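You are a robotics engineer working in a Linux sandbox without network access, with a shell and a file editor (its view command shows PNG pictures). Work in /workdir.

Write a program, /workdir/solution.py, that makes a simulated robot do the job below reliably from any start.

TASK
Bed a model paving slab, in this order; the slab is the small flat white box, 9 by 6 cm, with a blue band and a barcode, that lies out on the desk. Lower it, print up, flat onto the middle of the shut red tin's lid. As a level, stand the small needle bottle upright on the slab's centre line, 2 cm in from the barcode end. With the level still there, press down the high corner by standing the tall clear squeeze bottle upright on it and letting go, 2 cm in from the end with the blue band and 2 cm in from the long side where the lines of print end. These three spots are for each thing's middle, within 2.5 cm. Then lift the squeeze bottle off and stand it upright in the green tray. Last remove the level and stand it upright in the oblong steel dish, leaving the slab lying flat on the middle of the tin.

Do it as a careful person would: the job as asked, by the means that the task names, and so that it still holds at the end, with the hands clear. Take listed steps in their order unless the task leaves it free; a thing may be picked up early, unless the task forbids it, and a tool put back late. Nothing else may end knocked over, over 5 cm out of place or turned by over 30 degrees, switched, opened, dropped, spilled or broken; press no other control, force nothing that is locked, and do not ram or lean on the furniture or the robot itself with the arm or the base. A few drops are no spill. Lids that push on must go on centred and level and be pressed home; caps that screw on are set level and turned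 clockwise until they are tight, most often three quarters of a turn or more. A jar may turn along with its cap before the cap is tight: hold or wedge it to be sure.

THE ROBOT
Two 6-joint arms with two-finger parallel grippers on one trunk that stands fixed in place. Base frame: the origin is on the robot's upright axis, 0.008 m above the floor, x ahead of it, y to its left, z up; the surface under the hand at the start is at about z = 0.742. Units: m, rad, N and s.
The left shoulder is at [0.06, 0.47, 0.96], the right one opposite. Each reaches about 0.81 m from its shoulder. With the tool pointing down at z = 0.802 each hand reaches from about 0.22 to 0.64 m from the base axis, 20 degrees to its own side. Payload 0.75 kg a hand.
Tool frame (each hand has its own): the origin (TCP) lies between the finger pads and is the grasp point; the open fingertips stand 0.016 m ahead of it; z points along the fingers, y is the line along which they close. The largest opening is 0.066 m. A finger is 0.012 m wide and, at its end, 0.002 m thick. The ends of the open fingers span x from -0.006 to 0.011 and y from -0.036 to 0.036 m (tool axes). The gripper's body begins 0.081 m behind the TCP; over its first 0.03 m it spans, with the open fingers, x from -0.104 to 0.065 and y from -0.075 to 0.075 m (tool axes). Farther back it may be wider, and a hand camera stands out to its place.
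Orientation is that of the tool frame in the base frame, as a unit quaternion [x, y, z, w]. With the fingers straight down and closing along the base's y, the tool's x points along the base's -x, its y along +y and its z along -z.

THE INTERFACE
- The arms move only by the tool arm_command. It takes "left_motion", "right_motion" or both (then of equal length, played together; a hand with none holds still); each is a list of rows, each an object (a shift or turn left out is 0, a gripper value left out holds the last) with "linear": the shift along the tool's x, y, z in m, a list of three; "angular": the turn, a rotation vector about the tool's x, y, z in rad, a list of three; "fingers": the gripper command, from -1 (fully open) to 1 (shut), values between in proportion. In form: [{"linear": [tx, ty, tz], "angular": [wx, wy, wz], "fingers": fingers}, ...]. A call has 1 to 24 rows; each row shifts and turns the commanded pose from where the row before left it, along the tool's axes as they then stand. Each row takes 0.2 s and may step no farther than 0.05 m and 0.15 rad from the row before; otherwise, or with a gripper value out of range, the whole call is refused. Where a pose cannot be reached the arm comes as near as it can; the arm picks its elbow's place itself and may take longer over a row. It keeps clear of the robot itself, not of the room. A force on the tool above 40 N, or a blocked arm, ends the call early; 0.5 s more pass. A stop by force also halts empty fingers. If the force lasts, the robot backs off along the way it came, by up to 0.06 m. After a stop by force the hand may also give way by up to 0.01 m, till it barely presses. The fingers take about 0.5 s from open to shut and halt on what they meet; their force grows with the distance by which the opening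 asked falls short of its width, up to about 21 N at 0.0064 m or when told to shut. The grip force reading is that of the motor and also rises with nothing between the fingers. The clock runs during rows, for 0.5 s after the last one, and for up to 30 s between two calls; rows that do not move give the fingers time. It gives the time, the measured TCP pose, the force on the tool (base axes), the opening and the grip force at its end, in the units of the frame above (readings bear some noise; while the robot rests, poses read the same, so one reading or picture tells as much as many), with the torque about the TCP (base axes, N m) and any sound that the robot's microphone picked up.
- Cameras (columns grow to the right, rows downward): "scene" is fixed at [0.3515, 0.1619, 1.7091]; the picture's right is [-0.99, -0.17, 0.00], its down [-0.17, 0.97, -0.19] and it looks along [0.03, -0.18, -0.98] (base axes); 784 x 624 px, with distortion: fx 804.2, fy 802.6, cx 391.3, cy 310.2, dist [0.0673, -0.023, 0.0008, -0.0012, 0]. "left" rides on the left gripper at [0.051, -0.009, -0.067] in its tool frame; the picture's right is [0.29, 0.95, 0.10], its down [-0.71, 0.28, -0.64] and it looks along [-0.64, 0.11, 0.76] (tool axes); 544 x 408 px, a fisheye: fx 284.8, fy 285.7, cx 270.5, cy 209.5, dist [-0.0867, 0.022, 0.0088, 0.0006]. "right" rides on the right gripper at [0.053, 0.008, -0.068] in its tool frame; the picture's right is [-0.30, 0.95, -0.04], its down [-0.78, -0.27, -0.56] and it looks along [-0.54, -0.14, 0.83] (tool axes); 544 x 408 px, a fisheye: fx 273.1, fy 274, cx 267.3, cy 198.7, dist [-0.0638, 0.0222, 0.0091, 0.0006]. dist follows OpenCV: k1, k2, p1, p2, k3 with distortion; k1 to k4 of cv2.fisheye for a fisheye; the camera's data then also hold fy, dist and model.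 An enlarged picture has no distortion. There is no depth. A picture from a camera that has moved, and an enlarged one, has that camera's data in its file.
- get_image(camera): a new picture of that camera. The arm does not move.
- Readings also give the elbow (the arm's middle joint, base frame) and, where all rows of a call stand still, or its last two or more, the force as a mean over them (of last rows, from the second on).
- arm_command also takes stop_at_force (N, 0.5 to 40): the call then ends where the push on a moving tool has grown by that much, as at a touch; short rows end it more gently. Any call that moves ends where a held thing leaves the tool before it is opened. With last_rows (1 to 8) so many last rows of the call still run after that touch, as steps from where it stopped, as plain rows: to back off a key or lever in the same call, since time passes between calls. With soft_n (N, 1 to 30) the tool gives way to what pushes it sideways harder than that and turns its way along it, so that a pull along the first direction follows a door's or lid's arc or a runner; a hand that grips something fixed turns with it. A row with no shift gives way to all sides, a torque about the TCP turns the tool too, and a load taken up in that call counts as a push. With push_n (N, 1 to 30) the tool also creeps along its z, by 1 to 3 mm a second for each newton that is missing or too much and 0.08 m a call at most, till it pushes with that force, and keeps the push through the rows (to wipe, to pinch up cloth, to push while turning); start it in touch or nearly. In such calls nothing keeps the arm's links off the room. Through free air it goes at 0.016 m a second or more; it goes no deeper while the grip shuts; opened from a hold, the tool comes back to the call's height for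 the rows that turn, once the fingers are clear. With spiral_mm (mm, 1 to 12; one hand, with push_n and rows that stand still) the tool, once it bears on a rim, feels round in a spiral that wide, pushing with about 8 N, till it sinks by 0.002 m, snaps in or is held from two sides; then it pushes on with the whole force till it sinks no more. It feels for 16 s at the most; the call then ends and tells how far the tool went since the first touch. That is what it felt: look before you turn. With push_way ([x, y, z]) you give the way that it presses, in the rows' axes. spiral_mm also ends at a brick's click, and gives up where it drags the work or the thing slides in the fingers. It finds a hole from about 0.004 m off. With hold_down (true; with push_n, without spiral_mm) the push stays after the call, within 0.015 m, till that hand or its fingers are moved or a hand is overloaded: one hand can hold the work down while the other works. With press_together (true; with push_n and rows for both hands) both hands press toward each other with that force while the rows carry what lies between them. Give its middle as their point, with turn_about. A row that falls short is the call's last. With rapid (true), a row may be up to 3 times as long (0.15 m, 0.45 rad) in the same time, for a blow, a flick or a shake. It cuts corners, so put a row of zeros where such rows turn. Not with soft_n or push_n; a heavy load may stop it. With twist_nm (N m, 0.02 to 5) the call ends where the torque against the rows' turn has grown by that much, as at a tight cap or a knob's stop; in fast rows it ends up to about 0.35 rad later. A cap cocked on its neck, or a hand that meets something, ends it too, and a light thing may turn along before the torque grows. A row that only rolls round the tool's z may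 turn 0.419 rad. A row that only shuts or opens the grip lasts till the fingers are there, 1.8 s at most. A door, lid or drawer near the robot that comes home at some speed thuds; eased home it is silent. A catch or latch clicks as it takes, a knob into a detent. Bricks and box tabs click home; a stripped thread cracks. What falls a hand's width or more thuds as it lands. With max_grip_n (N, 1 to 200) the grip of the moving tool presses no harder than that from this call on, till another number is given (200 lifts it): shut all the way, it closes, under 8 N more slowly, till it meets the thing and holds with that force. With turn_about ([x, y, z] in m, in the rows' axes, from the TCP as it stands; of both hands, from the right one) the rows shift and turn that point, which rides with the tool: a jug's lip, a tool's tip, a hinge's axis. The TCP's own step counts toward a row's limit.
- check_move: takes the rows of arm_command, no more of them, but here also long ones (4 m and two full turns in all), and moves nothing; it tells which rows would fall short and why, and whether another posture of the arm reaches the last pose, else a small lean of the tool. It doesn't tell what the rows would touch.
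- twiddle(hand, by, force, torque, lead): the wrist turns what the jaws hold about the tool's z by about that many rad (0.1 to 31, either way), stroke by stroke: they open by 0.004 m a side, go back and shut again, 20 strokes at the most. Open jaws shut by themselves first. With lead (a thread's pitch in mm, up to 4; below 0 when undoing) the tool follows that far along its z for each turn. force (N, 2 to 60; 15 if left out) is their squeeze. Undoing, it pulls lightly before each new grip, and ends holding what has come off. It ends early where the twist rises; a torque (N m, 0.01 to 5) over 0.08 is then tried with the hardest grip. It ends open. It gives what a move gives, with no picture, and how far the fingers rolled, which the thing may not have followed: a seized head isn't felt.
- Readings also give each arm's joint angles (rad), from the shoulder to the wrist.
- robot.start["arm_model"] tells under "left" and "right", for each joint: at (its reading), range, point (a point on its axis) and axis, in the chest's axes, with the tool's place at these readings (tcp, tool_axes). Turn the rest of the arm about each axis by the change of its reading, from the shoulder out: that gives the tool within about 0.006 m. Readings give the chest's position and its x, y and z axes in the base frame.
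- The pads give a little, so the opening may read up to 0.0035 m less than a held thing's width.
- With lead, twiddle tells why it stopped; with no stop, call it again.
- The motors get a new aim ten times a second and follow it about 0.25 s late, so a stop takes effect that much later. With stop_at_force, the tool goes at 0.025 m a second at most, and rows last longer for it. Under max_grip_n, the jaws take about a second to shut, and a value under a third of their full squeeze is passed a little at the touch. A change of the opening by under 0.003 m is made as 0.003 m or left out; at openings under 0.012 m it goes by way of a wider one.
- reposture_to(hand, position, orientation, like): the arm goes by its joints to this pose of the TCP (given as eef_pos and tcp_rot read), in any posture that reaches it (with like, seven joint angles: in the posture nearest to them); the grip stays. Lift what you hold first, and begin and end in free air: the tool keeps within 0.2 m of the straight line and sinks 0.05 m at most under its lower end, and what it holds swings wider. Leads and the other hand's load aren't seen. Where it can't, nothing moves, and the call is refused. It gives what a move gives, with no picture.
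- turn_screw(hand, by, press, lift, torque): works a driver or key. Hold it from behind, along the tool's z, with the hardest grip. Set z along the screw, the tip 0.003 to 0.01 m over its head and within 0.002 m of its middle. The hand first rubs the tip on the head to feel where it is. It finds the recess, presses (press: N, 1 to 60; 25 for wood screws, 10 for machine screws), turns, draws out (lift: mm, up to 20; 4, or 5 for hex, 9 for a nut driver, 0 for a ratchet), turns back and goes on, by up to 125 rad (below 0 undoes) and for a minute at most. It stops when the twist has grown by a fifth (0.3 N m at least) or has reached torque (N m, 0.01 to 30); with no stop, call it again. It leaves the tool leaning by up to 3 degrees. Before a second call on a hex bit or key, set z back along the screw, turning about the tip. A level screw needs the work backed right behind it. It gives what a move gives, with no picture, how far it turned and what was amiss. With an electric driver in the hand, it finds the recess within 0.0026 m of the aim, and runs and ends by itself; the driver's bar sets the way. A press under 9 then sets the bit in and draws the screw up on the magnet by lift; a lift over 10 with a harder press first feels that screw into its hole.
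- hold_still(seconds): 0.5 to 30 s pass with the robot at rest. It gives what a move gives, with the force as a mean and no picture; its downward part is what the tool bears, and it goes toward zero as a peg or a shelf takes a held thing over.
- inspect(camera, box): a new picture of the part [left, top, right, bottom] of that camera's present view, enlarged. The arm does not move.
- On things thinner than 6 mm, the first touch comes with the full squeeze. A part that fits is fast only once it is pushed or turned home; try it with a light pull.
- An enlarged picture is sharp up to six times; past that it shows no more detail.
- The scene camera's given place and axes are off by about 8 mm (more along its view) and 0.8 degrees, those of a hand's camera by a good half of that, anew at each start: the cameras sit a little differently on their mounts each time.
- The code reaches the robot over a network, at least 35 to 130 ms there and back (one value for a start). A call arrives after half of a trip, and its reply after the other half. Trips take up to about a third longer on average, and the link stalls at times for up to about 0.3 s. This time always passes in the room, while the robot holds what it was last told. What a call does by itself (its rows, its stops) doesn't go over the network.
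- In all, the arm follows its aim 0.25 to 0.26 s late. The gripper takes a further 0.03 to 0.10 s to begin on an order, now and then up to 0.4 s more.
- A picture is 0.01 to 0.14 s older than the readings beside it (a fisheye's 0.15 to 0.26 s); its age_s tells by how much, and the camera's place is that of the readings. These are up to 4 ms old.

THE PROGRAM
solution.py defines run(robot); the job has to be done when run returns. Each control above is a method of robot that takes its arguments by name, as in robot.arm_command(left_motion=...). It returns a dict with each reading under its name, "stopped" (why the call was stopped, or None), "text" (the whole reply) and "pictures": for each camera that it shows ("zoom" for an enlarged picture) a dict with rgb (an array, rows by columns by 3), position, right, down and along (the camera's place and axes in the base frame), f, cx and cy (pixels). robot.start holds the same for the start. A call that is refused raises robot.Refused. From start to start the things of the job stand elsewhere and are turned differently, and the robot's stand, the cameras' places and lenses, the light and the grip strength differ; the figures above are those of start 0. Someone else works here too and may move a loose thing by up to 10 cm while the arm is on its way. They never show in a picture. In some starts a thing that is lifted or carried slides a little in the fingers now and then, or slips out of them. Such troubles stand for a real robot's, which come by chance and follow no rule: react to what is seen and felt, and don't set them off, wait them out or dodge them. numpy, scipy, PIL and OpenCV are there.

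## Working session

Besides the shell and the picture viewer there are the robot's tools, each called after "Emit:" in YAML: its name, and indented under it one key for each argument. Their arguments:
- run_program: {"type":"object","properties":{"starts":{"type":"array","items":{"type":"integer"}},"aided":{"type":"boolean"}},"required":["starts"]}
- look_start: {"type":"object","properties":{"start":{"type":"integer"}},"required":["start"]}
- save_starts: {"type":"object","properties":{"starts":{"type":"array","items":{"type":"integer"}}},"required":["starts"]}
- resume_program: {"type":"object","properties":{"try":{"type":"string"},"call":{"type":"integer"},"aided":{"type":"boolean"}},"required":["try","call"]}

Start 0 reads:
clock: 0.0
left_eef_pos: [0.416, 0.2472, 0.9935]
left_tcp_rot: [0.0, 1.0, 0.003, -0.006]
left_ft_force: [0.0, -0.6, 1.2]
left_wrist_torque: [-0.04, -0.02, 0.0]
left_gripper_width: 0.0659
left_grip_force: 0.1
left_joint angles: [0.559, 0.229, 0.0, 1.494, 0.002, 1.433, 0.559]
left_elbow: [0.1671, 0.4029, 1.2388]
right_eef_pos: [0.3871, -0.1575, 0.9746]
right_tcp_rot: [-0.001, 1.0, -0.005, -0.004]
right_ft_force: [0.6, -0.6, -0.2]
right_wrist_torque: [0.03, 0.01, 0.0]
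right_gripper_width: 0.0659
right_grip_force: 0.1
right_joint angles: [0.763, 0.349, 0.0, 1.379, 0.0, 1.428, 0.761]
right_elbow: [0.1749, -0.3599, 1.2211]
chest position: [0.0, 0.0002, 0.9598]
chest axes: [[1.0, 0.0, 0.0], [0.0, 1.0, 0.0], [0.0, 0.0, 1.0]]
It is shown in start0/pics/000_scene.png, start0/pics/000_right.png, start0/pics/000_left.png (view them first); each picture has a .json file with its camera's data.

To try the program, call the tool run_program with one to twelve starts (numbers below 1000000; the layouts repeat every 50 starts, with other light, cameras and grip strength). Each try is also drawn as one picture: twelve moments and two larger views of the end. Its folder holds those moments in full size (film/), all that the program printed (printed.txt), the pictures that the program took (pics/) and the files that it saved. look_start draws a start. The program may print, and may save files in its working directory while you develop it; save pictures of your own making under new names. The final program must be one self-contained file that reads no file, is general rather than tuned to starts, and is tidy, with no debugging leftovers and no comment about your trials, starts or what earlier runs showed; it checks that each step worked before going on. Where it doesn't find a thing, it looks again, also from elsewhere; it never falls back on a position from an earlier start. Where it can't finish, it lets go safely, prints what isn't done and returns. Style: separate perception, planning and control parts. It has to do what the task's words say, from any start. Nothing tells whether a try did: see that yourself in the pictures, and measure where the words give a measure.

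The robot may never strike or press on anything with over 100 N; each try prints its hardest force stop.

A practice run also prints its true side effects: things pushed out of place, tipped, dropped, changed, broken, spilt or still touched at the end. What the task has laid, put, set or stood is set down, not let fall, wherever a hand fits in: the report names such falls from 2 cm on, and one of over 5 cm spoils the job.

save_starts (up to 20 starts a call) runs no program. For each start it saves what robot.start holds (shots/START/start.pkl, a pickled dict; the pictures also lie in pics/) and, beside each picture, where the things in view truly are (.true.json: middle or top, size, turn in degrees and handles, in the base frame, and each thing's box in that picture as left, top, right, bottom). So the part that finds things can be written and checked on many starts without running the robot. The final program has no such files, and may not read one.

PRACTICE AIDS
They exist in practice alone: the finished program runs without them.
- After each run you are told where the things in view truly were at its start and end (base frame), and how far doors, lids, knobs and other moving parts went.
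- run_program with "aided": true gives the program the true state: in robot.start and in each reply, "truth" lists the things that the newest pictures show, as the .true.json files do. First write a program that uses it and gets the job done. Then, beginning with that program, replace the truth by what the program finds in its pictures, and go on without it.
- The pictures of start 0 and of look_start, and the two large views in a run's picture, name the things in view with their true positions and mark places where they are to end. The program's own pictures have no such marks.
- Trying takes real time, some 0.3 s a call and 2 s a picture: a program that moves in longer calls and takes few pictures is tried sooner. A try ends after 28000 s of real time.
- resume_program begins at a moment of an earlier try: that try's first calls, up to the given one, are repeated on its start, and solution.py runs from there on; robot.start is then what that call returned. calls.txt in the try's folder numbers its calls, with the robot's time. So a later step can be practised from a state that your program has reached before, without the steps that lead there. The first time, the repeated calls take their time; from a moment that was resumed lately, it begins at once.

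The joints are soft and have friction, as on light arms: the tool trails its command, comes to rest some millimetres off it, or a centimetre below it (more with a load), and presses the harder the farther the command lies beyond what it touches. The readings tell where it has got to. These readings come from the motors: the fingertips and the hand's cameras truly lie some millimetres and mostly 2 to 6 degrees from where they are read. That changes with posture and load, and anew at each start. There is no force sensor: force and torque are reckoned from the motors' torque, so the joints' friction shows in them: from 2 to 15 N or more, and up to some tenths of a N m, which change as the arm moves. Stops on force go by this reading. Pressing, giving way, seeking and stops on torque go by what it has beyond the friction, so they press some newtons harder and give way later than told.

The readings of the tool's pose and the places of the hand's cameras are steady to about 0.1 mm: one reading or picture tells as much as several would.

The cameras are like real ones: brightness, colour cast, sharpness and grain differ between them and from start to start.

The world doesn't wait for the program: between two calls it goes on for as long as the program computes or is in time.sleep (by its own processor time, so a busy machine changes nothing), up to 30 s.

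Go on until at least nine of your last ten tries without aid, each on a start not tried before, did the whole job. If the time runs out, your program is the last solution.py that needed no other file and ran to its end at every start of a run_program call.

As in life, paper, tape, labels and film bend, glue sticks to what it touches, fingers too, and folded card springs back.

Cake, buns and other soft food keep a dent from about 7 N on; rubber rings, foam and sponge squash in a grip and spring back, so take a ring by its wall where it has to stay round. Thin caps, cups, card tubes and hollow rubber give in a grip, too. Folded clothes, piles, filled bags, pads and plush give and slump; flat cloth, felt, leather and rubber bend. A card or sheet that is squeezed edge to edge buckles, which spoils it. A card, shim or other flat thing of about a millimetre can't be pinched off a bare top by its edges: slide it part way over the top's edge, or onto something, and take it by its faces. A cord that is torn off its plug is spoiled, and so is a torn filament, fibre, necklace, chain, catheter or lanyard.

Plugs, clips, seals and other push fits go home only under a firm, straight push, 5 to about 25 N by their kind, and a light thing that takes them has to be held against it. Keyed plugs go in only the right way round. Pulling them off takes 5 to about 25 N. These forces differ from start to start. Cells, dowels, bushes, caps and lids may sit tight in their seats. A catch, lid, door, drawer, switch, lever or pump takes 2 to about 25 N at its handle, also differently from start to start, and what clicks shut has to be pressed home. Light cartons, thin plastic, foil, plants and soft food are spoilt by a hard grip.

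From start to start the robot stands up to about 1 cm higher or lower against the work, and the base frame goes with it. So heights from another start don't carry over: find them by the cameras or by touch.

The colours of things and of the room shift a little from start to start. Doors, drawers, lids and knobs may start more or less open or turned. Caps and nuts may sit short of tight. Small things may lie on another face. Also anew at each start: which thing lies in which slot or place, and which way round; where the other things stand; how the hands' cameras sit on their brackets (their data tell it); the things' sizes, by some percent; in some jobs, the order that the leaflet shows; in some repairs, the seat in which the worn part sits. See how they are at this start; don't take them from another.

```bash
cd /workdir && ls -laR . | head -50 && cat start0/pics/*.json; nproc; free -g; python3 -c "import cv2, numpy, scipy; print(cv2.__version__, numpy.__version__, scipy.__version__)"; pip list 2>/dev/null
```

```text
.:
total 16
drwxr-xr-x  4 agent agent 4096 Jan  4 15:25 .
drwxr-xr-x 22 root  root  4096 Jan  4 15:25 ..
drwxr-xr-x  2 agent agent 4096 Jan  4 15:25 pics
drwxr-xr-x  3 agent agent 4096 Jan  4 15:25 start0

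./pics:
total 8
drwxr-xr-x 2 agent agent 4096 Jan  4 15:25 .
drwxr-xr-x 4 agent agent 4096 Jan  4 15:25 ..

./start0:
total 12
drwxr-xr-x 3 agent agent 4096 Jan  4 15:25 .
drwxr-xr-x 4 agent agent 4096 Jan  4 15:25 ..
drwxr-xr-x 2 agent agent 4096 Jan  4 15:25 pics

./start0/pics:
total 1356
drwxr-xr-x 2 agent agent   4096 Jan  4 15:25 .
drwxr-xr-x 3 agent agent   4096 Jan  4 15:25 ..
-rw-r--r-- 1 agent agent    273 Jan  1  1970 000_left.json
-rw-r--r-- 1 agent agent 292169 Jan  1  1970 000_left.png
-rw-r--r-- 1 agent agent    276 Jan  1  1970 000_right.json
-rw-r--r-- 1 agent agent 293102 Jan  1  1970 000_right.png
-rw-r--r-- 1 agent agent    277 Jan  1  1970 000_scene.json
-rw-r--r-- 1 agent agent 776194 Jan  1  1970 000_scene.png
{"position": [0.3654, 0.2372, 1.0614], "right": [-0.2852, 0.9539, -0.0927], "down": [0.7211, 0.2773, 0.6349], "along": [0.6313, 0.1143, -0.767], "f": 284.8, "cx": 270.5, "cy": 209.5, "fy": 285.7, "dist": [-0.0867, 0.022, 0.0088, 0.0006], "model": "fisheye", "age_s": 0.171}{"position": [0.3349, -0.1495, 1.0445], "right": [0.3001, 0.9536, 0.0278], "down": [0.7876, -0.2641, 0.5566], "along": [0.5381, -0.1451, -0.8302], "f": 273.1, "cx": 267.3, "cy": 198.7, "fy": 274.0, "dist": [-0.0638, 0.0222, 0.0091, 0.0006], "model": "fisheye", "age_s": 0.232}{"position": [0.3515, 0.1619, 1.7091], "right": [-0.9855, -0.1694, 0.0], "down": [-0.1664, 0.9683, -0.1862], "along": [0.0315, -0.1835, -0.9825], "f": 804.2, "cx": 391.3, "cy": 310.2, "fy": 802.6, "dist": [0.0673, -0.023, 0.0008, -0.0012, 0], "model": "radial", "age_s": 0.051}2
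               total        used        free      shared  buff/cache   available
Mem:               3           0           3           0           0           3
Swap:              0           0           0
4.12.0 2.3.5 1.16.1
```

View /workdir/start0/pics/000_scene.png

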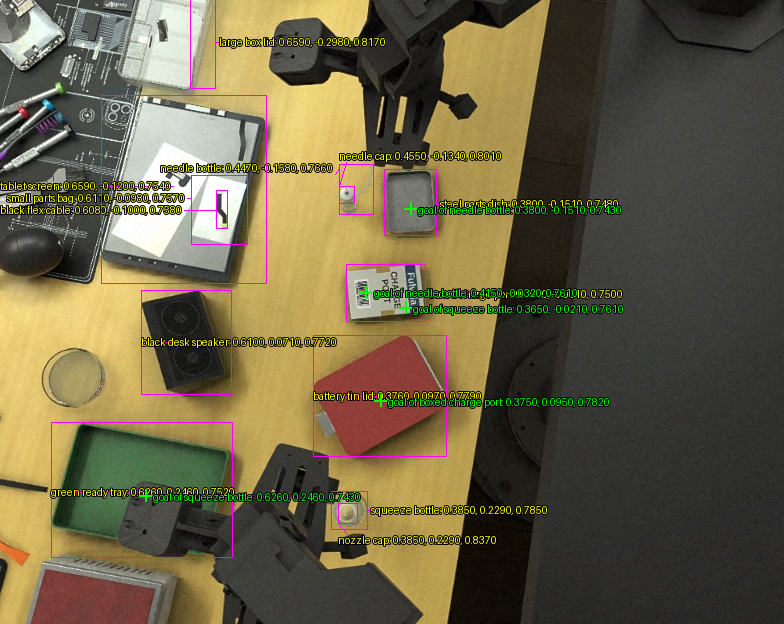

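View /workdir/start0/pics/000_right.png

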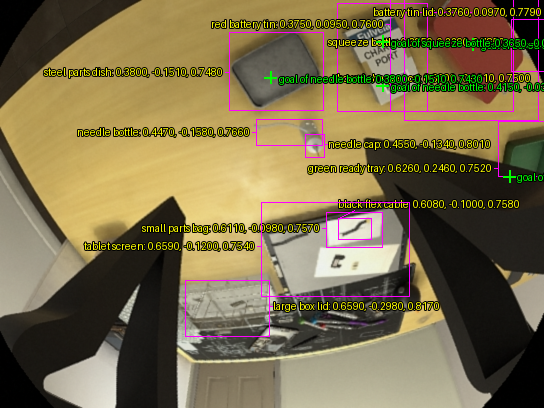

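View /workdir/start0/pics/000_left.png

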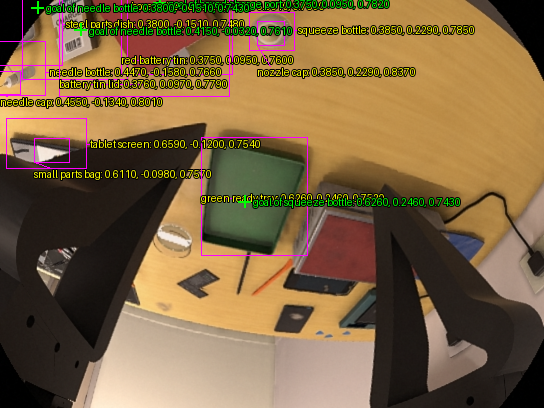

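Emit:
save_starts:
  starts: [0,1,2,3,4,5,6,7,8,9,10,11,12,13,14,15,16,17,18,19]

```text
shots/0: start.pkl, pics/000_scene.true.json, pics/000_right.true.json, pics/000_left.true.json
shots/1: start.pkl, pics/000_scene.true.json, pics/000_right.true.json, pics/000_left.true.json
shots/2: start.pkl, pics/000_scene.true.json, pics/000_right.true.json, pics/000_left.true.json
shots/3: start.pkl, pics/000_scene.true.json, pics/000_right.true.json, pics/000_left.true.json
shots/4: start.pkl, pics/000_scene.true.json, pics/000_right.true.json, pics/000_left.true.json
shots/5: start.pkl, pics/000_scene.true.json, pics/000_right.true.json, pics/000_left.true.json
shots/6: start.pkl, pics/000_scene.true.json, pics/000_right.true.json, pics/000_left.true.json
shots/7: start.pkl, pics/000_scene.true.json, pics/000_right.true.json, pics/000_left.true.json
shots/8: start.pkl, pics/000_scene.true.json, pics/000_right.true.json, pics/000_left.true.json
shots/9: start.pkl, pics/000_scene.true.json, pics/000_right.true.json, pics/000_left.true.json
shots/10: start.pkl, pics/000_scene.true.json, pics/000_right.true.json, pics/000_left.true.json
shots/11: start.pkl, pics/000_scene.true.json, pics/000_right.true.json, pics/000_left.true.json
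shots/12: start.pkl, pics/000_scene.true.json, pics/000_right.true.json, pics/000_left.true.json
shots/13: start.pkl, pics/000_scene.true.json, pics/000_right.true.json, pics/000_left.true.json
shots/14: start.pkl, pics/000_scene.true.json, pics/000_right.true.json, pics/000_left.true.json
shots/15: start.pkl, pics/000_scene.true.json, pics/000_right.true.json, pics/000_left.true.json
shots/16: start.pkl, pics/000_scene.true.json, pics/000_right.true.json, pics/000_left.true.json
shots/17: start.pkl, pics/000_scene.true.json, pics/000_right.true.json, pics/000_left.true.json
shots/18: start.pkl, pics/000_scene.true.json, pics/000_right.true.json, pics/000_left.true.json
shots/19: start.pkl, pics/000_scene.true.json, pics/000_right.true.json, pics/000_left.true.json
```

```bash
cd /workdir && ls -R shots/0 && cat shots/0/pics/000_scene.true.json; echo; python3 -c "
import pickle
s=pickle.load(open('shots/0/start.pkl','rb'))
for k,v in s.items():
    if k=='pictures':
        for c,p in v.items(): print(c,{a:(b if a!='rgb' else b.shape) for a,b in p.items()})
    else: print(k,repr(v))
"
```

```text
shots/0:
pics
start.pkl

shots/0/pics:
000_left.json
000_left.png
000_left.true.json
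000_right.json
000_right.png
000_right.true.json
000_scene.json
000_scene.png
000_scene.true.json
{"time_s": 0.0, "things": [{"name": "boxed charge port", "centre": [0.39, -0.031, 0.75], "size": [0.06, 0.09, 0.016], "yaw": 106.0, "tilt": 0, "foot_top_z": [0.742, 0.758], "box": [346, 264, 425, 321]}, {"name": "red battery tin", "centre": [0.375, 0.095, 0.76], "size": [0.096, 0.128, 0.036], "yaw": 129.0, "tilt": 0, "foot_top_z": [0.742, 0.778]}, {"name": "needle bottle", "centre": [0.447, -0.158, 0.766], "size": [0.069, 0.032, 0.048], "yaw": 86.0, "tilt": 0, "foot_top_z": [0.742, 0.79], "box": [339, 164, 373, 214]}, {"name": "squeeze bottle", "centre": [0.385, 0.229, 0.785], "size": [0.038, 0.038, 0.086], "yaw": -57.0, "tilt": 0, "foot_top_z": [0.742, 0.828], "box": [331, 491, 367, 529]}, {"name": "green ready tray", "top": [0.626, 0.246, 0.743], "size": [0.11, 0.17], "yaw": 89.0}, {"name": "steel parts dish", "top": [0.38, -0.151, 0.743], "size": [0.07, 0.05], "yaw": 103.0}, {"name": "nozzle cap", "centre": [0.385, 0.229, 0.837], "size": [0.02, 0.02, 0.04], "yaw": -57.0, "tilt": 0, "foot_top_z": [0.817, 0.857], "box": [338, 503, 357, 523]}, {"name": "needle cap", "centre": [0.455, -0.134, 0.801], "size": [0.016, 0.016, 0.037], "yaw": 86.0, "tilt": 0, "foot_top_z": [0.782, 0.819], "box": [339, 186, 354, 203]}, {"name": "steel parts dish", "centre": [0.38, -0.151, 0.748], "size": [0.08, 0.06, 0.012], "yaw": 103.0, "tilt": 0, "foot_top_z": [0.742, 0.754], "box": [384, 169, 436, 235]}, {"name": "battery tin lid", "centre": [0.376, 0.097, 0.779], "handles": [[0.43, 0.14, 0.779]], "moves": "turns", "axis": [0.62, -0.78, 0.0], "pivot": [0.323, 0.054, 0.778], "now": -0.0, "shut_open": [0.0, 100.0], "box": [313, 335, 446, 456]}, {"name": "black flex cable", "centre": [0.608, -0.1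, 0.758], "size": [0.049, 0.015, 0.002], "yaw": 101.0, "tilt": 1, "foot_top_z": [0.757, 0.759], "box": [216, 190, 227, 228]}, {"name": "small parts bag", "centre": [0.611, -0.098, 0.757], "corners": [[0.584, -0.136, 0.756], [0.632, -0.14, 0.756], [0.638, -0.061, 0.756], [0.59, -0.057, 0.756]], "top_z": 0.757, "own_corners": [[0.632, -0.14, 0.756], [0.638, -0.061, 0.756], [0.59, -0.057, 0.756], [0.584, -0.136, 0.756]], "lies_open": 1.0, "box": [191, 175, 247, 244]}, {"name": "green ready tray", "centre": [0.626, 0.246, 0.752], "size": [0.12, 0.18, 0.02], "yaw": 89.0, "tilt": 0, "foot_top_z": [0.742, 0.762], "box": [51, 422, 232, 557]}, {"name": "large box lid", "centre": [0.659, -0.298, 0.817], "handles": [[0.645, -0.298, 0.866]], "moves": "turns", "axis": [-0.01, -1.0, 0.0], "pivot": [0.673, -0.336, 0.77], "now": 103.9, "shut_open": [0.0, 104.0], "box": [190, -5, 215, 88]}, {"name": "black desk speaker", "centre": [0.61, 0.071, 0.772], "size": [0.106, 0.06, 0.063], "yaw": 119.0, "tilt": 90, "foot_top_z": [0.742, 0.801], "box": [141, 290, 231, 394]}, {"name": "tablet screen", "centre": [0.659, -0.12, 0.754], "size": [0.219, 0.159, 0.005], "yaw": 89.0, "tilt": 0, "foot_top_z": [0.751, 0.756], "box": [101, 95, 266, 283]}]}
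stopped None
text 'clock: 0.0\nleft_eef_pos: [0.416, 0.2472, 0.9935]\nleft_tcp_rot: [0.0, 1.0, 0.003, -0.006]\nleft_ft_force: [0.0, -0.6, 1.2]\nleft_wrist_torque: [-0.04, -0.02, 0.0]\nleft_gripper_width: 0.0659\nleft_grip_force: 0.1\nleft_joint angles: [0.559, 0.229, 0.0, 1.494, 0.002, 1.433, 0.559]\nleft_elbow: [0.1671, 0.4029, 1.2388]\nright_eef_pos: [0.3871, -0.1575, 0.9746]\nright_tcp_rot: [-0.001, 1.0, -0.005, -0.004]\nright_ft_force: [0.6, -0.6, -0.2]\nright_wrist_torque: [0.03, 0.01, 0.0]\nright_gripper_width: 0.0659\nright_grip_force: 0.1\nright_joint angles: [0.763, 0.349, 0.0, 1.379, 0.0, 1.428, 0.761]\nright_elbow: [0.1749, -0.3599, 1.2211]\nchest position: [0.0, 0.0002, 0.9598]\nchest axes: [[1.0, 0.0, 0.0], [0.0, 1.0, 0.0], [0.0, 0.0, 1.0]]'
clock 0.0
left_eef_pos [0.416, 0.2472, 0.9935]
left_tcp_rot [0.0, 1.0, 0.003, -0.006]
left_ft_force [0.0, -0.6, 1.2]
left_wrist_torque [-0.04, -0.02, 0.0]
left_gripper_width 0.0659
left_grip_force 0.1
left_joint angles [0.559, 0.229, 0.0, 1.494, 0.002, 1.433, 0.559]
left_elbow [0.1671, 0.4029, 1.2388]
right_eef_pos [0.3871, -0.1575, 0.9746]
right_tcp_rot [-0.001, 1.0, -0.005, -0.004]
right_ft_force [0.6, -0.6, -0.2]
right_wrist_torque [0.03, 0.01, 0.0]
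right_gripper_width 0.0659
right_grip_force 0.1
right_joint angles [0.763, 0.349, 0.0, 1.379, 0.0, 1.428, 0.761]
right_elbow [0.1749, -0.3599, 1.2211]
chest position [0.0, 0.0002, 0.9598]
chest axes [[1.0, 0.0, 0.0], [0.0, 1.0, 0.0], [0.0, 0.0, 1.0]]
scene {'position': array([0.3515, 0.1619, 1.7091]), 'right': array([-0.9855, -0.1694,  0.    ]), 'down': array([-0.1664,  0.9683, -0.1862]), 'along': array([ 0.0315, -0.1835, -0.9825]), 'f': 804.2, 'cx': 391.3, 'cy': 310.2, 'fy': 802.6, 'dist': array([ 0.0673, -0.023 ,  0.0008, -0.0012,  0.    ]), 'model': 'radial', 'age_s': 0.051, 'rgb': (624, 784, 3)}
right {'position': array([ 0.3349, -0.1495,  1.0445]), 'right': array([0.3001, 0.9536, 0.0278]), 'down': array([ 0.7876, -0.2641,  0.5566]), 'along': array([ 0.5381, -0.1451, -0.8302]), 'f': 273.1, 'cx': 267.3, 'cy': 198.7, 'fy': 274.0, 'dist': array([-0.0638,  0.0222,  0.0091,  0.0006]), 'model': 'fisheye', 'age_s': 0.232, 'rgb': (408, 544, 3)}
left {'position': array([0.3654, 0.2372, 1.0614]), 'right': array([-0.2852,  0.9539, -0.0927]), 'down': array([0.7211, 0.2773, 0.6349]), 'along': array([ 0.6313,  0.1143, -0.767 ]), 'f': 284.8, 'cx': 270.5, 'cy': 209.5, 'fy': 285.7, 'dist': array([-0.0867,  0.022 ,  0.0088,  0.0006]), 'model': 'fisheye', 'age_s': 0.171, 'rgb': (408, 544, 3)}
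arm_model {'left': {'at': [0.55903, 0.22951, 0.0, 1.4933, 0.00122, 1.43326, 0.55781], 'range': [[-3.05433, 3.05433], [-1.81514, 1.22173], [0.0, 0.0], [0.03491, 3.10669], [-3.05433, 3.05433], [-1.8326, 2.19911], [-3.05433, 3.05433]], 'point': [[0.06, 0.47, -0.048], [0.06, 0.47, 0.0], [0.06, 0.47, 0.0], [0.167, 0.403, 0.2786], [0.3346, 0.2982, 0.2483], [0.4184, 0.2458, 0.2331], [0.417, 0.2465, 0.1284]], 'axis': [[0.0, 0.0, -1.0], [0.5304, 0.8477, 0.0], [0.0, 0.0, 0.0], [0.5304, 0.8477, 0.0], [-0.838, 0.5243, 0.1515], [0.5302, 0.8478, -0.0012], [0.013, -0.0067, 0.9999]], 'slides': [False, False, False, False, False, False, False], 'tcp': [0.4159, 0.2471, 0.0334], 'tool_axes': [[-0.9999, 0.0002, 0.0122], [0.0003, 1.0, 0.0067], [-0.0122, 0.0067, -0.9999]]}, 'right': {'at': [0.76288, 0.34959, 0.0, 1.37811, -0.00087, 1.42698, 0.76079], 'range': [[-3.05433, 3.05433], [-1.81514, 1.22173], [0.0, 0.0], [0.03491, 3.10669], [-3.05433, 3.05433], [-1.8326, 2.19911], [-3.05433, 3.05433]], 'point': [[0.06, -0.47, -0.0481], [0.06, -0.47, 0.0], [0.06, -0.47, 0.0], [0.1747, -0.3603, 0.2615], [0.3175, -0.2238, 0.2302], [0.3889, -0.1556, 0.2146], [0.388, -0.1566, 0.1098]], 'axis': [[0.0, 0.0, 1.0], [-0.691, 0.7228, 0.0], [0.0, 0.0, 0.0], [-0.691, 0.7228, 0.0], [0.7139, 0.6825, -0.1563], [-0.6911, 0.7227, -0.0008], [-0.0089, -0.0096, -0.9999]], 'slides': [False, False, False, False, False, False, False], 'tcp': [0.3872, -0.1575, 0.0148], 'tool_axes': [[-1.0, -0.0015, 0.0081], [-0.0015, 1.0, -0.0096], [-0.0081, -0.0096, -0.9999]]}}
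```

View /workdir/shots/0/pics/000_scene.png

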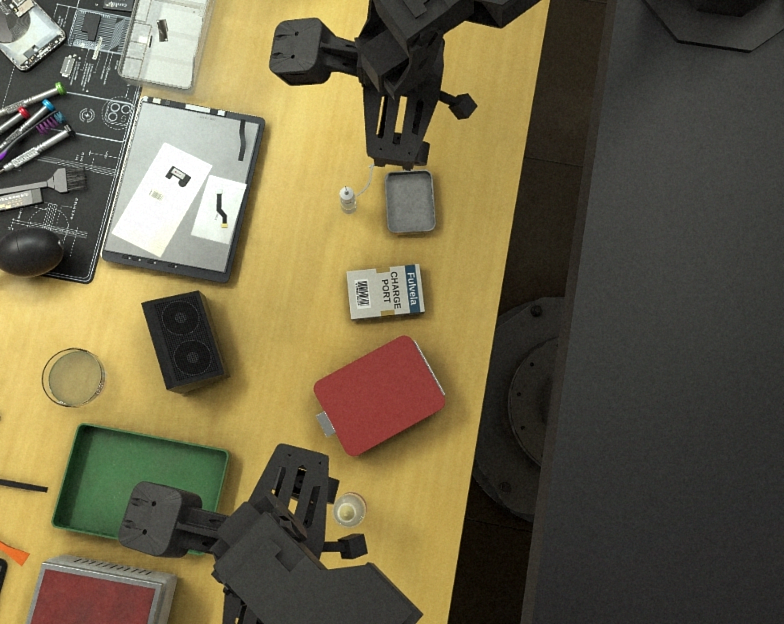

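Emit:
save_starts:
  starts: [20,21,22,23,24,25,26,27,28,29,30,31,32,33,34,35,36,37,38,39]

```text
shots/20: start.pkl, pics/000_scene.true.json, pics/000_right.true.json, pics/000_left.true.json
shots/21: start.pkl, pics/000_scene.true.json, pics/000_right.true.json, pics/000_left.true.json
shots/22: start.pkl, pics/000_scene.true.json, pics/000_right.true.json, pics/000_left.true.json
shots/23: start.pkl, pics/000_scene.true.json, pics/000_right.true.json, pics/000_left.true.json
shots/24: start.pkl, pics/000_scene.true.json, pics/000_right.true.json, pics/000_left.true.json
shots/25: start.pkl, pics/000_scene.true.json, pics/000_right.true.json, pics/000_left.true.json
shots/26: start.pkl, pics/000_scene.true.json, pics/000_right.true.json, pics/000_left.true.json
shots/27: start.pkl, pics/000_scene.true.json, pics/000_right.true.json, pics/000_left.true.json
shots/28: start.pkl, pics/000_scene.true.json, pics/000_right.true.json, pics/000_left.true.json
shots/29: start.pkl, pics/000_scene.true.json, pics/000_right.true.json, pics/000_left.true.json
shots/30: start.pkl, pics/000_scene.true.json, pics/000_right.true.json, pics/000_left.true.json
shots/31: start.pkl, pics/000_scene.true.json, pics/000_right.true.json, pics/000_left.true.json
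shots/32: start.pkl, pics/000_scene.true.json, pics/000_right.true.json, pics/000_left.true.json
shots/33: start.pkl, pics/000_scene.true.json, pics/000_right.true.json, pics/000_left.true.json
shots/34: start.pkl, pics/000_scene.true.json, pics/000_right.true.json, pics/000_left.true.json
shots/35: start.pkl, pics/000_scene.true.json, pics/000_right.true.json, pics/000_left.true.json
shots/36: start.pkl, pics/000_scene.true.json, pics/000_right.true.json, pics/000_left.true.json
shots/37: start.pkl, pics/000_scene.true.json, pics/000_right.true.json, pics/000_left.true.json
shots/38: start.pkl, pics/000_scene.true.json, pics/000_right.true.json, pics/000_left.true.json
shots/39: start.pkl, pics/000_scene.true.json, pics/000_right.true.json, pics/000_left.true.json
```

```bash
cd /workdir && mkdir -p dev view && cat > dev/tile.py <<'E'
import cv2, numpy as np, sys
def tile(ims, cols, w=None, labels=None):
    out=[]
    for i,im in enumerate(ims):
        if isinstance(im,str): im=cv2.imread(im)
        if w: im=cv2.resize(im,(w,int(im.shape[0]*w/im.shape[1])),interpolation=cv2.INTER_AREA if w<im.shape[1] else cv2.INTER_CUBIC)
        im=im.copy()
        if labels: cv2.putText(im,str(labels[i]),(4,16),0,0.5,(0,0,0),3); cv2.putText(im,str(labels[i]),(4,16),0,0.5,(0,255,255),1)
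        out.append(im)
    H=max(i.shape[0] for i in out); W=max(i.shape[1] for i in out)
    rows=(len(out)+cols-1)//cols
    T=np.zeros((rows*H,cols*W,3),np.uint8)
    for i,im in enumerate(out):
        T[i//cols*H:i//cols*H+im.shape[0], i%cols*W:i%cols*W+im.shape[1]]=im
    return T
if __name__=='__main__':
    o,cols,w=sys.argv[1],int(sys.argv[2]),int(sys.argv[3])
    fs=sys.argv[4:]
    cv2.imwrite(o,tile(fs,cols,w,[f[-28:] for f in fs]))
E
python3 dev/tile.py view/a.png 3 600 shots/{1,2,3,4,5,6,7,8,9}/pics/000_scene.png
python3 - <<'E'
import json,pickle
names=['boxed charge port','red battery tin','needle bottle','needle cap','squeeze bottle','nozzle cap','steel parts dish','green ready tray']
for n in names:
  print(n)
  for s in range(20):
    T={}
    for c in ['scene','left','right']:
        for t in json.load(open(f'shots/{s}/pics/000_{c}.true.json'))['things']:
            if 'centre' in t: T[t['name']]=t
    t=T.get(n)
    print('  ',s,t and (t['centre'],t['size'],t['yaw'],t['tilt'],t['foot_top_z']))
E
```

```text
boxed charge port
   0 ([0.39, -0.031, 0.75], [0.06, 0.09, 0.016], 106.0, 0, [0.742, 0.758])
   1 ([0.497, -0.108, 0.76], [0.06, 0.09, 0.016], 96.0, 0, [0.752, 0.768])
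   2 ([0.395, -0.027, 0.759], [0.06, 0.09, 0.016], 78.0, 0, [0.751, 0.767])
   3 ([0.347, 0.002, 0.766], [0.06, 0.09, 0.016], 96.0, 0, [0.758, 0.774])
   4 ([0.448, -0.194, 0.758], [0.06, 0.09, 0.016], 74.0, 0, [0.75, 0.766])
   5 ([0.413, -0.073, 0.753], [0.06, 0.09, 0.016], 87.0, 0, [0.745, 0.761])
   6 ([0.452, -0.038, 0.749], [0.06, 0.09, 0.016], 109.0, 0, [0.741, 0.757])
   7 ([0.482, -0.141, 0.756], [0.06, 0.09, 0.016], 94.0, 0, [0.748, 0.764])
   8 ([0.363, -0.126, 0.758], [0.06, 0.09, 0.016], 92.0, 0, [0.75, 0.766])
   9 ([0.427, -0.102, 0.764], [0.06, 0.09, 0.016], 75.0, 0, [0.756, 0.772])
   10 ([0.38, -0.051, 0.752], [0.06, 0.09, 0.016], 88.0, 0, [0.744, 0.76])
   11 ([0.442, -0.187, 0.758], [0.06, 0.09, 0.016], 79.0, 0, [0.75, 0.766])
   12 ([0.395, 0.004, 0.762], [0.06, 0.09, 0.016], 86.0, 0, [0.754, 0.77])
   13 ([0.57, 0.704, 0.767], [0.06, 0.09, 0.016], 146.0, 0, [0.759, 0.775])
   14 ([0.515, -0.019, 0.756], [0.06, 0.09, 0.016], 101.0, 0, [0.748, 0.764])
   15 ([0.466, -0.001, 0.765], [0.06, 0.09, 0.016], 100.0, 0, [0.757, 0.773])
   16 ([0.306, -0.064, 0.759], [0.06, 0.09, 0.016], 92.0, 0, [0.751, 0.767])
   17 ([0.495, -0.123, 0.759], [0.06, 0.09, 0.016], 93.0, 0, [0.751, 0.767])
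   18 ([0.445, -0.053, 0.751], [0.06, 0.09, 0.016], 101.0, 0, [0.743, 0.759])
   19 ([0.46, -0.007, 0.757], [0.06, 0.09, 0.016], 85.0, 0, [0.749, 0.765])
red battery tin
   0 ([0.375, 0.095, 0.76], [0.096, 0.128, 0.036], 129.0, 0, [0.742, 0.778])
   1 ([0.469, 0.158, 0.77], [0.096, 0.128, 0.036], 6.0, 0, [0.752, 0.788])
   2 ([0.497, 0.067, 0.769], [0.096, 0.128, 0.036], -77.0, 0, [0.751, 0.787])
   3 ([0.392, 0.135, 0.776], [0.096, 0.128, 0.036], -157.0, 0, [0.758, 0.794])
   4 ([0.364, 0.024, 0.768], [0.096, 0.128, 0.036], -7.0, 0, [0.75, 0.786])
   5 ([0.514, 0.041, 0.763], [0.096, 0.128, 0.036], 39.0, 0, [0.745, 0.781])
   6 ([0.378, 0.067, 0.759], [0.096, 0.128, 0.036], 112.0, 0, [0.741, 0.777])
   7 ([0.445, 0.09, 0.766], [0.096, 0.128, 0.036], -82.0, 0, [0.748, 0.784])
   8 ([0.382, 0.013, 0.768], [0.096, 0.128, 0.036], 54.0, 0, [0.75, 0.786])
   9 ([0.378, 0.052, 0.774], [0.096, 0.128, 0.036], 159.0, 0, [0.756, 0.792])
   10 ([0.363, 0.083, 0.762], [0.096, 0.128, 0.036], -116.0, 0, [0.744, 0.78])
   11 ([0.357, 0.035, 0.768], [0.096, 0.128, 0.036], 128.0, 0, [0.75, 0.786])
   12 ([0.408, 0.147, 0.772], [0.096, 0.128, 0.036], 115.0, 0, [0.754, 0.79])
   13 ([0.358, 0.763, 0.777], [0.096, 0.128, 0.036], 71.0, 0, [0.759, 0.795])
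   14 ([0.467, 0.096, 0.766], [0.096, 0.128, 0.036], 155.0, 0, [0.748, 0.784])
   15 ([0.411, 0.125, 0.775], [0.096, 0.128, 0.036], 150.0, 0, [0.757, 0.793])
   16 ([0.309, 0.098, 0.769], [0.096, 0.128, 0.036], 9.0, 0, [0.751, 0.787])
   17 ([0.485, 0.046, 0.769], [0.096, 0.128, 0.036], 126.0, 0, [0.751, 0.787])
   18 ([0.343, 0.047, 0.761], [0.096, 0.128, 0.036], 92.0, 0, [0.743, 0.779])
   19 ([0.416, 0.114, 0.767], [0.096, 0.128, 0.036], 58.0, 0, [0.749, 0.785])
needle bottle
   0 ([0.447, -0.158, 0.766], [0.069, 0.032, 0.048], 86.0, 0, [0.742, 0.79])
   1 ([0.496, -0.21, 0.776], [0.069, 0.032, 0.048], 74.0, 0, [0.752, 0.8])
   2 ([0.434, -0.24, 0.775], [0.069, 0.032, 0.048], 81.0, 0, [0.751, 0.799])
   3 ([0.46, -0.134, 0.782], [0.069, 0.032, 0.048], 83.0, 0, [0.758, 0.806])
   4 ([0.43, -0.283, 0.774], [0.069, 0.032, 0.048], 67.0, 0, [0.75, 0.798])
   5 ([0.466, -0.306, 0.769], [0.069, 0.032, 0.048], 104.0, 0, [0.745, 0.793])
   6 ([0.458, -0.274, 0.765], [0.069, 0.032, 0.048], 106.0, 0, [0.741, 0.789])
   7 ([0.441, -0.288, 0.772], [0.069, 0.032, 0.048], 91.0, 0, [0.748, 0.796])
   8 ([0.423, -0.291, 0.774], [0.069, 0.032, 0.048], 82.0, 0, [0.75, 0.798])
   9 ([0.408, -0.23, 0.78], [0.069, 0.032, 0.048], 85.0, 0, [0.756, 0.804])
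   10 ([0.492, -0.237, 0.768], [0.069, 0.032, 0.048], 91.0, 0, [0.744, 0.792])
   11 ([0.356, -0.322, 0.774], [0.069, 0.032, 0.048], 86.0, 0, [0.75, 0.798])
   12 ([0.456, -0.165, 0.778], [0.069, 0.032, 0.048], 94.0, 0, [0.754, 0.802])
   13 ([0.655, 0.669, 0.783], [0.069, 0.032, 0.048], 139.0, 0, [0.759, 0.807])
   14 ([0.463, -0.242, 0.772], [0.069, 0.032, 0.048], 105.0, 0, [0.748, 0.796])
   15 ([0.449, -0.143, 0.781], [0.069, 0.032, 0.048], 101.0, 0, [0.757, 0.805])
   16 ([0.287, -0.289, 0.775], [0.069, 0.032, 0.048], 90.0, 0, [0.751, 0.799])
   17 ([0.43, -0.272, 0.775], [0.069, 0.032, 0.048], 74.0, 0, [0.751, 0.799])
   18 ([0.376, -0.166, 0.767], [0.069, 0.032, 0.048], 106.0, 0, [0.743, 0.791])
   19 ([0.399, -0.251, 0.773], [0.069, 0.032, 0.048], 96.0, 0, [0.749, 0.797])
needle cap
   0 ([0.455, -0.134, 0.801], [0.016, 0.016, 0.037], 86.0, 0, [0.782, 0.819])
   1 ([0.509, -0.188, 0.811], [0.016, 0.016, 0.037], 74.0, 0, [0.792, 0.829])
   2 ([0.444, -0.217, 0.81], [0.016, 0.016, 0.037], 81.0, 0, [0.791, 0.828])
   3 ([0.469, -0.111, 0.817], [0.016, 0.016, 0.037], 83.0, 0, [0.798, 0.835])
   4 ([0.445, -0.262, 0.809], [0.016, 0.016, 0.037], 67.0, 0, [0.791, 0.828])
   5 ([0.466, -0.281, 0.804], [0.016, 0.016, 0.037], 104.0, 0, [0.785, 0.822])
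   6 ([0.458, -0.249, 0.8], [0.016, 0.016, 0.037], 106.0, 0, [0.782, 0.819])
   7 ([0.446, -0.264, 0.807], [0.016, 0.016, 0.037], 91.0, 0, [0.788, 0.825])
   8 ([0.432, -0.268, 0.809], [0.016, 0.016, 0.037], 82.0, 0, [0.791, 0.828])
   9 ([0.416, -0.207, 0.815], [0.016, 0.016, 0.037], 85.0, 0, [0.797, 0.834])
   10 ([0.498, -0.213, 0.804], [0.016, 0.016, 0.037], 91.0, 0, [0.785, 0.822])
   11 ([0.363, -0.298, 0.809], [0.016, 0.016, 0.037], 86.0, 0, [0.79, 0.827])
   12 ([0.461, -0.14, 0.813], [0.016, 0.016, 0.037], 94.0, 0, [0.795, 0.832])
   13 None
   14 ([0.462, -0.217, 0.807], [0.016, 0.016, 0.037], 105.0, 0, [0.789, 0.826])
   15 ([0.45, -0.117, 0.816], [0.016, 0.016, 0.037], 101.0, 0, [0.797, 0.834])
   16 ([0.293, -0.264, 0.81], [0.016, 0.016, 0.037], 90.0, 0, [0.792, 0.829])
   17 ([0.443, -0.251, 0.81], [0.016, 0.016, 0.037], 74.0, 0, [0.792, 0.829])
   18 ([0.375, -0.14, 0.802], [0.016, 0.016, 0.037], 106.0, 0, [0.784, 0.821])
   19 ([0.403, -0.226, 0.808], [0.016, 0.016, 0.037], 96.0, 0, [0.789, 0.826])
squeeze bottle
   0 ([0.385, 0.229, 0.785], [0.038, 0.038, 0.086], -57.0, 0, [0.742, 0.828])
   1 ([0.421, 0.293, 0.795], [0.038, 0.038, 0.086], 74.0, 0, [0.752, 0.838])
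   2 ([0.494, 0.274, 0.794], [0.038, 0.038, 0.086], 107.0, 0, [0.751, 0.837])
   3 ([0.389, 0.25, 0.801], [0.038, 0.038, 0.086], -53.0, 0, [0.758, 0.844])
   4 ([0.364, 0.229, 0.793], [0.038, 0.038, 0.086], -43.0, 0, [0.75, 0.836])
   5 ([0.466, 0.211, 0.788], [0.038, 0.038, 0.086], 87.0, 0, [0.745, 0.831])
   6 ([0.374, 0.265, 0.784], [0.038, 0.038, 0.086], -85.0, 0, [0.741, 0.827])
   7 ([0.403, 0.204, 0.791], [0.038, 0.038, 0.086], -88.0, 0, [0.748, 0.834])
   8 ([0.451, 0.237, 0.793], [0.038, 0.038, 0.086], 17.0, 0, [0.75, 0.836])
   9 ([0.442, 0.287, 0.799], [0.038, 0.038, 0.086], 146.0, 0, [0.756, 0.842])
   10 ([0.455, 0.307, 0.787], [0.038, 0.038, 0.086], 72.0, 0, [0.744, 0.83])
   11 ([0.295, 0.192, 0.793], [0.038, 0.038, 0.086], -120.0, 0, [0.75, 0.836])
   12 ([0.328, 0.338, 0.797], [0.038, 0.038, 0.086], -176.0, 0, [0.754, 0.84])
   13 ([0.218, 0.974, 0.802], [0.038, 0.038, 0.086], 90.0, 0, [0.759, 0.845])
   14 ([0.419, 0.267, 0.791], [0.038, 0.038, 0.086], -52.0, 0, [0.748, 0.834])
   15 ([0.305, 0.267, 0.8], [0.038, 0.038, 0.086], -158.0, 0, [0.757, 0.843])
   16 ([0.401, 0.146, 0.794], [0.038, 0.038, 0.086], 109.0, 0, [0.751, 0.837])
   17 ([0.383, 0.191, 0.794], [0.038, 0.038, 0.086], 179.0, 0, [0.751, 0.837])
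   18 ([0.326, 0.216, 0.786], [0.038, 0.038, 0.086], -127.0, 0, [0.743, 0.829])
   19 ([0.385, 0.24, 0.792], [0.038, 0.038, 0.086], -63.0, 0, [0.749, 0.835])
nozzle cap
   0 ([0.385, 0.229, 0.837], [0.02, 0.02, 0.04], -57.0, 0, [0.817, 0.857])
   1 ([0.421, 0.293, 0.847], [0.02, 0.02, 0.04], 74.0, 0, [0.827, 0.867])
   2 ([0.494, 0.274, 0.846], [0.02, 0.02, 0.04], 107.0, 0, [0.826, 0.866])
   3 ([0.389, 0.25, 0.853], [0.02, 0.02, 0.04], -53.0, 0, [0.833, 0.873])
   4 ([0.364, 0.229, 0.846], [0.02, 0.02, 0.04], -43.0, 0, [0.826, 0.866])
   5 ([0.466, 0.211, 0.84], [0.02, 0.02, 0.04], 87.0, 0, [0.82, 0.86])
   6 ([0.374, 0.265, 0.837], [0.02, 0.02, 0.04], -85.0, 0, [0.817, 0.857])
   7 ([0.403, 0.204, 0.843], [0.02, 0.02, 0.04], -88.0, 0, [0.823, 0.863])
   8 ([0.451, 0.237, 0.846], [0.02, 0.02, 0.04], 17.0, 0, [0.826, 0.866])
   9 ([0.442, 0.287, 0.852], [0.02, 0.02, 0.04], 146.0, 0, [0.832, 0.872])
   10 ([0.455, 0.307, 0.84], [0.02, 0.02, 0.04], 72.0, 0, [0.82, 0.86])
   11 ([0.295, 0.192, 0.845], [0.02, 0.02, 0.04], -120.0, 0, [0.825, 0.865])
   12 ([0.328, 0.338, 0.85], [0.02, 0.02, 0.04], -176.0, 0, [0.83, 0.87])
   13 ([0.218, 0.974, 0.855], [0.02, 0.02, 0.04], 90.0, 0, [0.835, 0.875])
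   14 ([0.419, 0.267, 0.844], [0.02, 0.02, 0.04], -52.0, 0, [0.824, 0.864])
   15 ([0.305, 0.267, 0.852], [0.02, 0.02, 0.04], -158.0, 0, [0.832, 0.872])
   16 ([0.401, 0.146, 0.847], [0.02, 0.02, 0.04], 109.0, 0, [0.827, 0.867])
   17 ([0.383, 0.191, 0.847], [0.02, 0.02, 0.04], 179.0, 0, [0.827, 0.867])
   18 ([0.326, 0.216, 0.839], [0.02, 0.02, 0.04], -127.0, 0, [0.819, 0.859])
   19 ([0.385, 0.24, 0.844], [0.02, 0.02, 0.04], -63.0, 0, [0.824, 0.864])
steel parts dish
   0 ([0.38, -0.151, 0.748], [0.08, 0.06, 0.012], 103.0, 0, [0.742, 0.754])
   1 ([0.391, -0.187, 0.758], [0.08, 0.06, 0.012], 109.0, 0, [0.752, 0.764])
   2 ([0.387, -0.123, 0.757], [0.08, 0.06, 0.012], 94.0, 0, [0.751, 0.763])
   3 ([0.352, -0.111, 0.764], [0.08, 0.06, 0.012], 108.0, 0, [0.758, 0.77])
   4 ([0.346, -0.206, 0.756], [0.08, 0.06, 0.012], 92.0, 0, [0.75, 0.762])
   5 ([0.382, -0.182, 0.751], [0.08, 0.06, 0.012], 99.0, 0, [0.745, 0.757])
   6 ([0.344, -0.173, 0.747], [0.08, 0.06, 0.012], 79.0, 0, [0.741, 0.753])
   7 ([0.383, -0.184, 0.754], [0.08, 0.06, 0.012], 84.0, 0, [0.748, 0.76])
   8 ([0.355, -0.216, 0.756], [0.08, 0.06, 0.012], 92.0, 0, [0.75, 0.762])
   9 ([0.315, -0.129, 0.762], [0.08, 0.06, 0.012], 84.0, 0, [0.756, 0.768])
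   10 ([0.405, -0.155, 0.75], [0.08, 0.06, 0.012], 111.0, 0, [0.744, 0.756])
   11 ([0.329, -0.194, 0.756], [0.08, 0.06, 0.012], 81.0, 0, [0.75, 0.762])
   12 ([0.352, -0.137, 0.76], [0.08, 0.06, 0.012], 92.0, 0, [0.754, 0.766])
   13 None
   14 ([0.378, -0.152, 0.754], [0.08, 0.06, 0.012], 73.0, 0, [0.748, 0.76])
   15 ([0.352, -0.136, 0.763], [0.08, 0.06, 0.012], 108.0, 0, [0.757, 0.769])
   16 ([0.314, -0.181, 0.757], [0.08, 0.06, 0.012], 97.0, 0, [0.751, 0.763])
   17 ([0.392, -0.14, 0.757], [0.08, 0.06, 0.012], 84.0, 0, [0.751, 0.763])
   18 ([0.311, -0.155, 0.749], [0.08, 0.06, 0.012], 74.0, 0, [0.743, 0.755])
   19 ([0.39, -0.15, 0.755], [0.08, 0.06, 0.012], 83.0, 0, [0.749, 0.761])
green ready tray
   0 ([0.626, 0.246, 0.752], [0.12, 0.18, 0.02], 89.0, 0, [0.742, 0.762])
   1 ([0.637, 0.196, 0.762], [0.12, 0.18, 0.02], 84.0, 0, [0.752, 0.772])
   2 None
   3 ([0.581, 0.294, 0.768], [0.12, 0.18, 0.02], 108.0, 0, [0.758, 0.778])
   4 ([0.653, 0.16, 0.76], [0.12, 0.18, 0.02], 80.0, 0, [0.75, 0.77])
   5 ([0.647, 0.185, 0.755], [0.12, 0.18, 0.02], 69.0, 0, [0.745, 0.765])
   6 None
   7 None
   8 ([0.635, 0.146, 0.76], [0.12, 0.18, 0.02], 101.0, 0, [0.75, 0.77])
   9 ([0.571, 0.251, 0.766], [0.12, 0.18, 0.02], 75.0, 0, [0.756, 0.776])
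   10 ([0.603, 0.277, 0.754], [0.12, 0.18, 0.02], 89.0, 0, [0.744, 0.764])
   11 ([0.553, 0.198, 0.76], [0.12, 0.18, 0.02], 93.0, 0, [0.75, 0.77])
   12 ([0.591, 0.261, 0.764], [0.12, 0.18, 0.02], 79.0, 0, [0.754, 0.774])
   13 ([0.417, 1.064, 0.769], [0.12, 0.18, 0.02], 151.0, 0, [0.759, 0.779])
   14 ([0.628, 0.246, 0.758], [0.12, 0.18, 0.02], 72.0, 0, [0.748, 0.768])
   15 ([0.584, 0.253, 0.767], [0.12, 0.18, 0.02], 91.0, 0, [0.757, 0.777])
   16 ([0.547, 0.233, 0.761], [0.12, 0.18, 0.02], 86.0, 0, [0.751, 0.771])
   17 ([0.636, 0.238, 0.761], [0.12, 0.18, 0.02], 104.0, 0, [0.751, 0.771])
   18 None
   19 None
```

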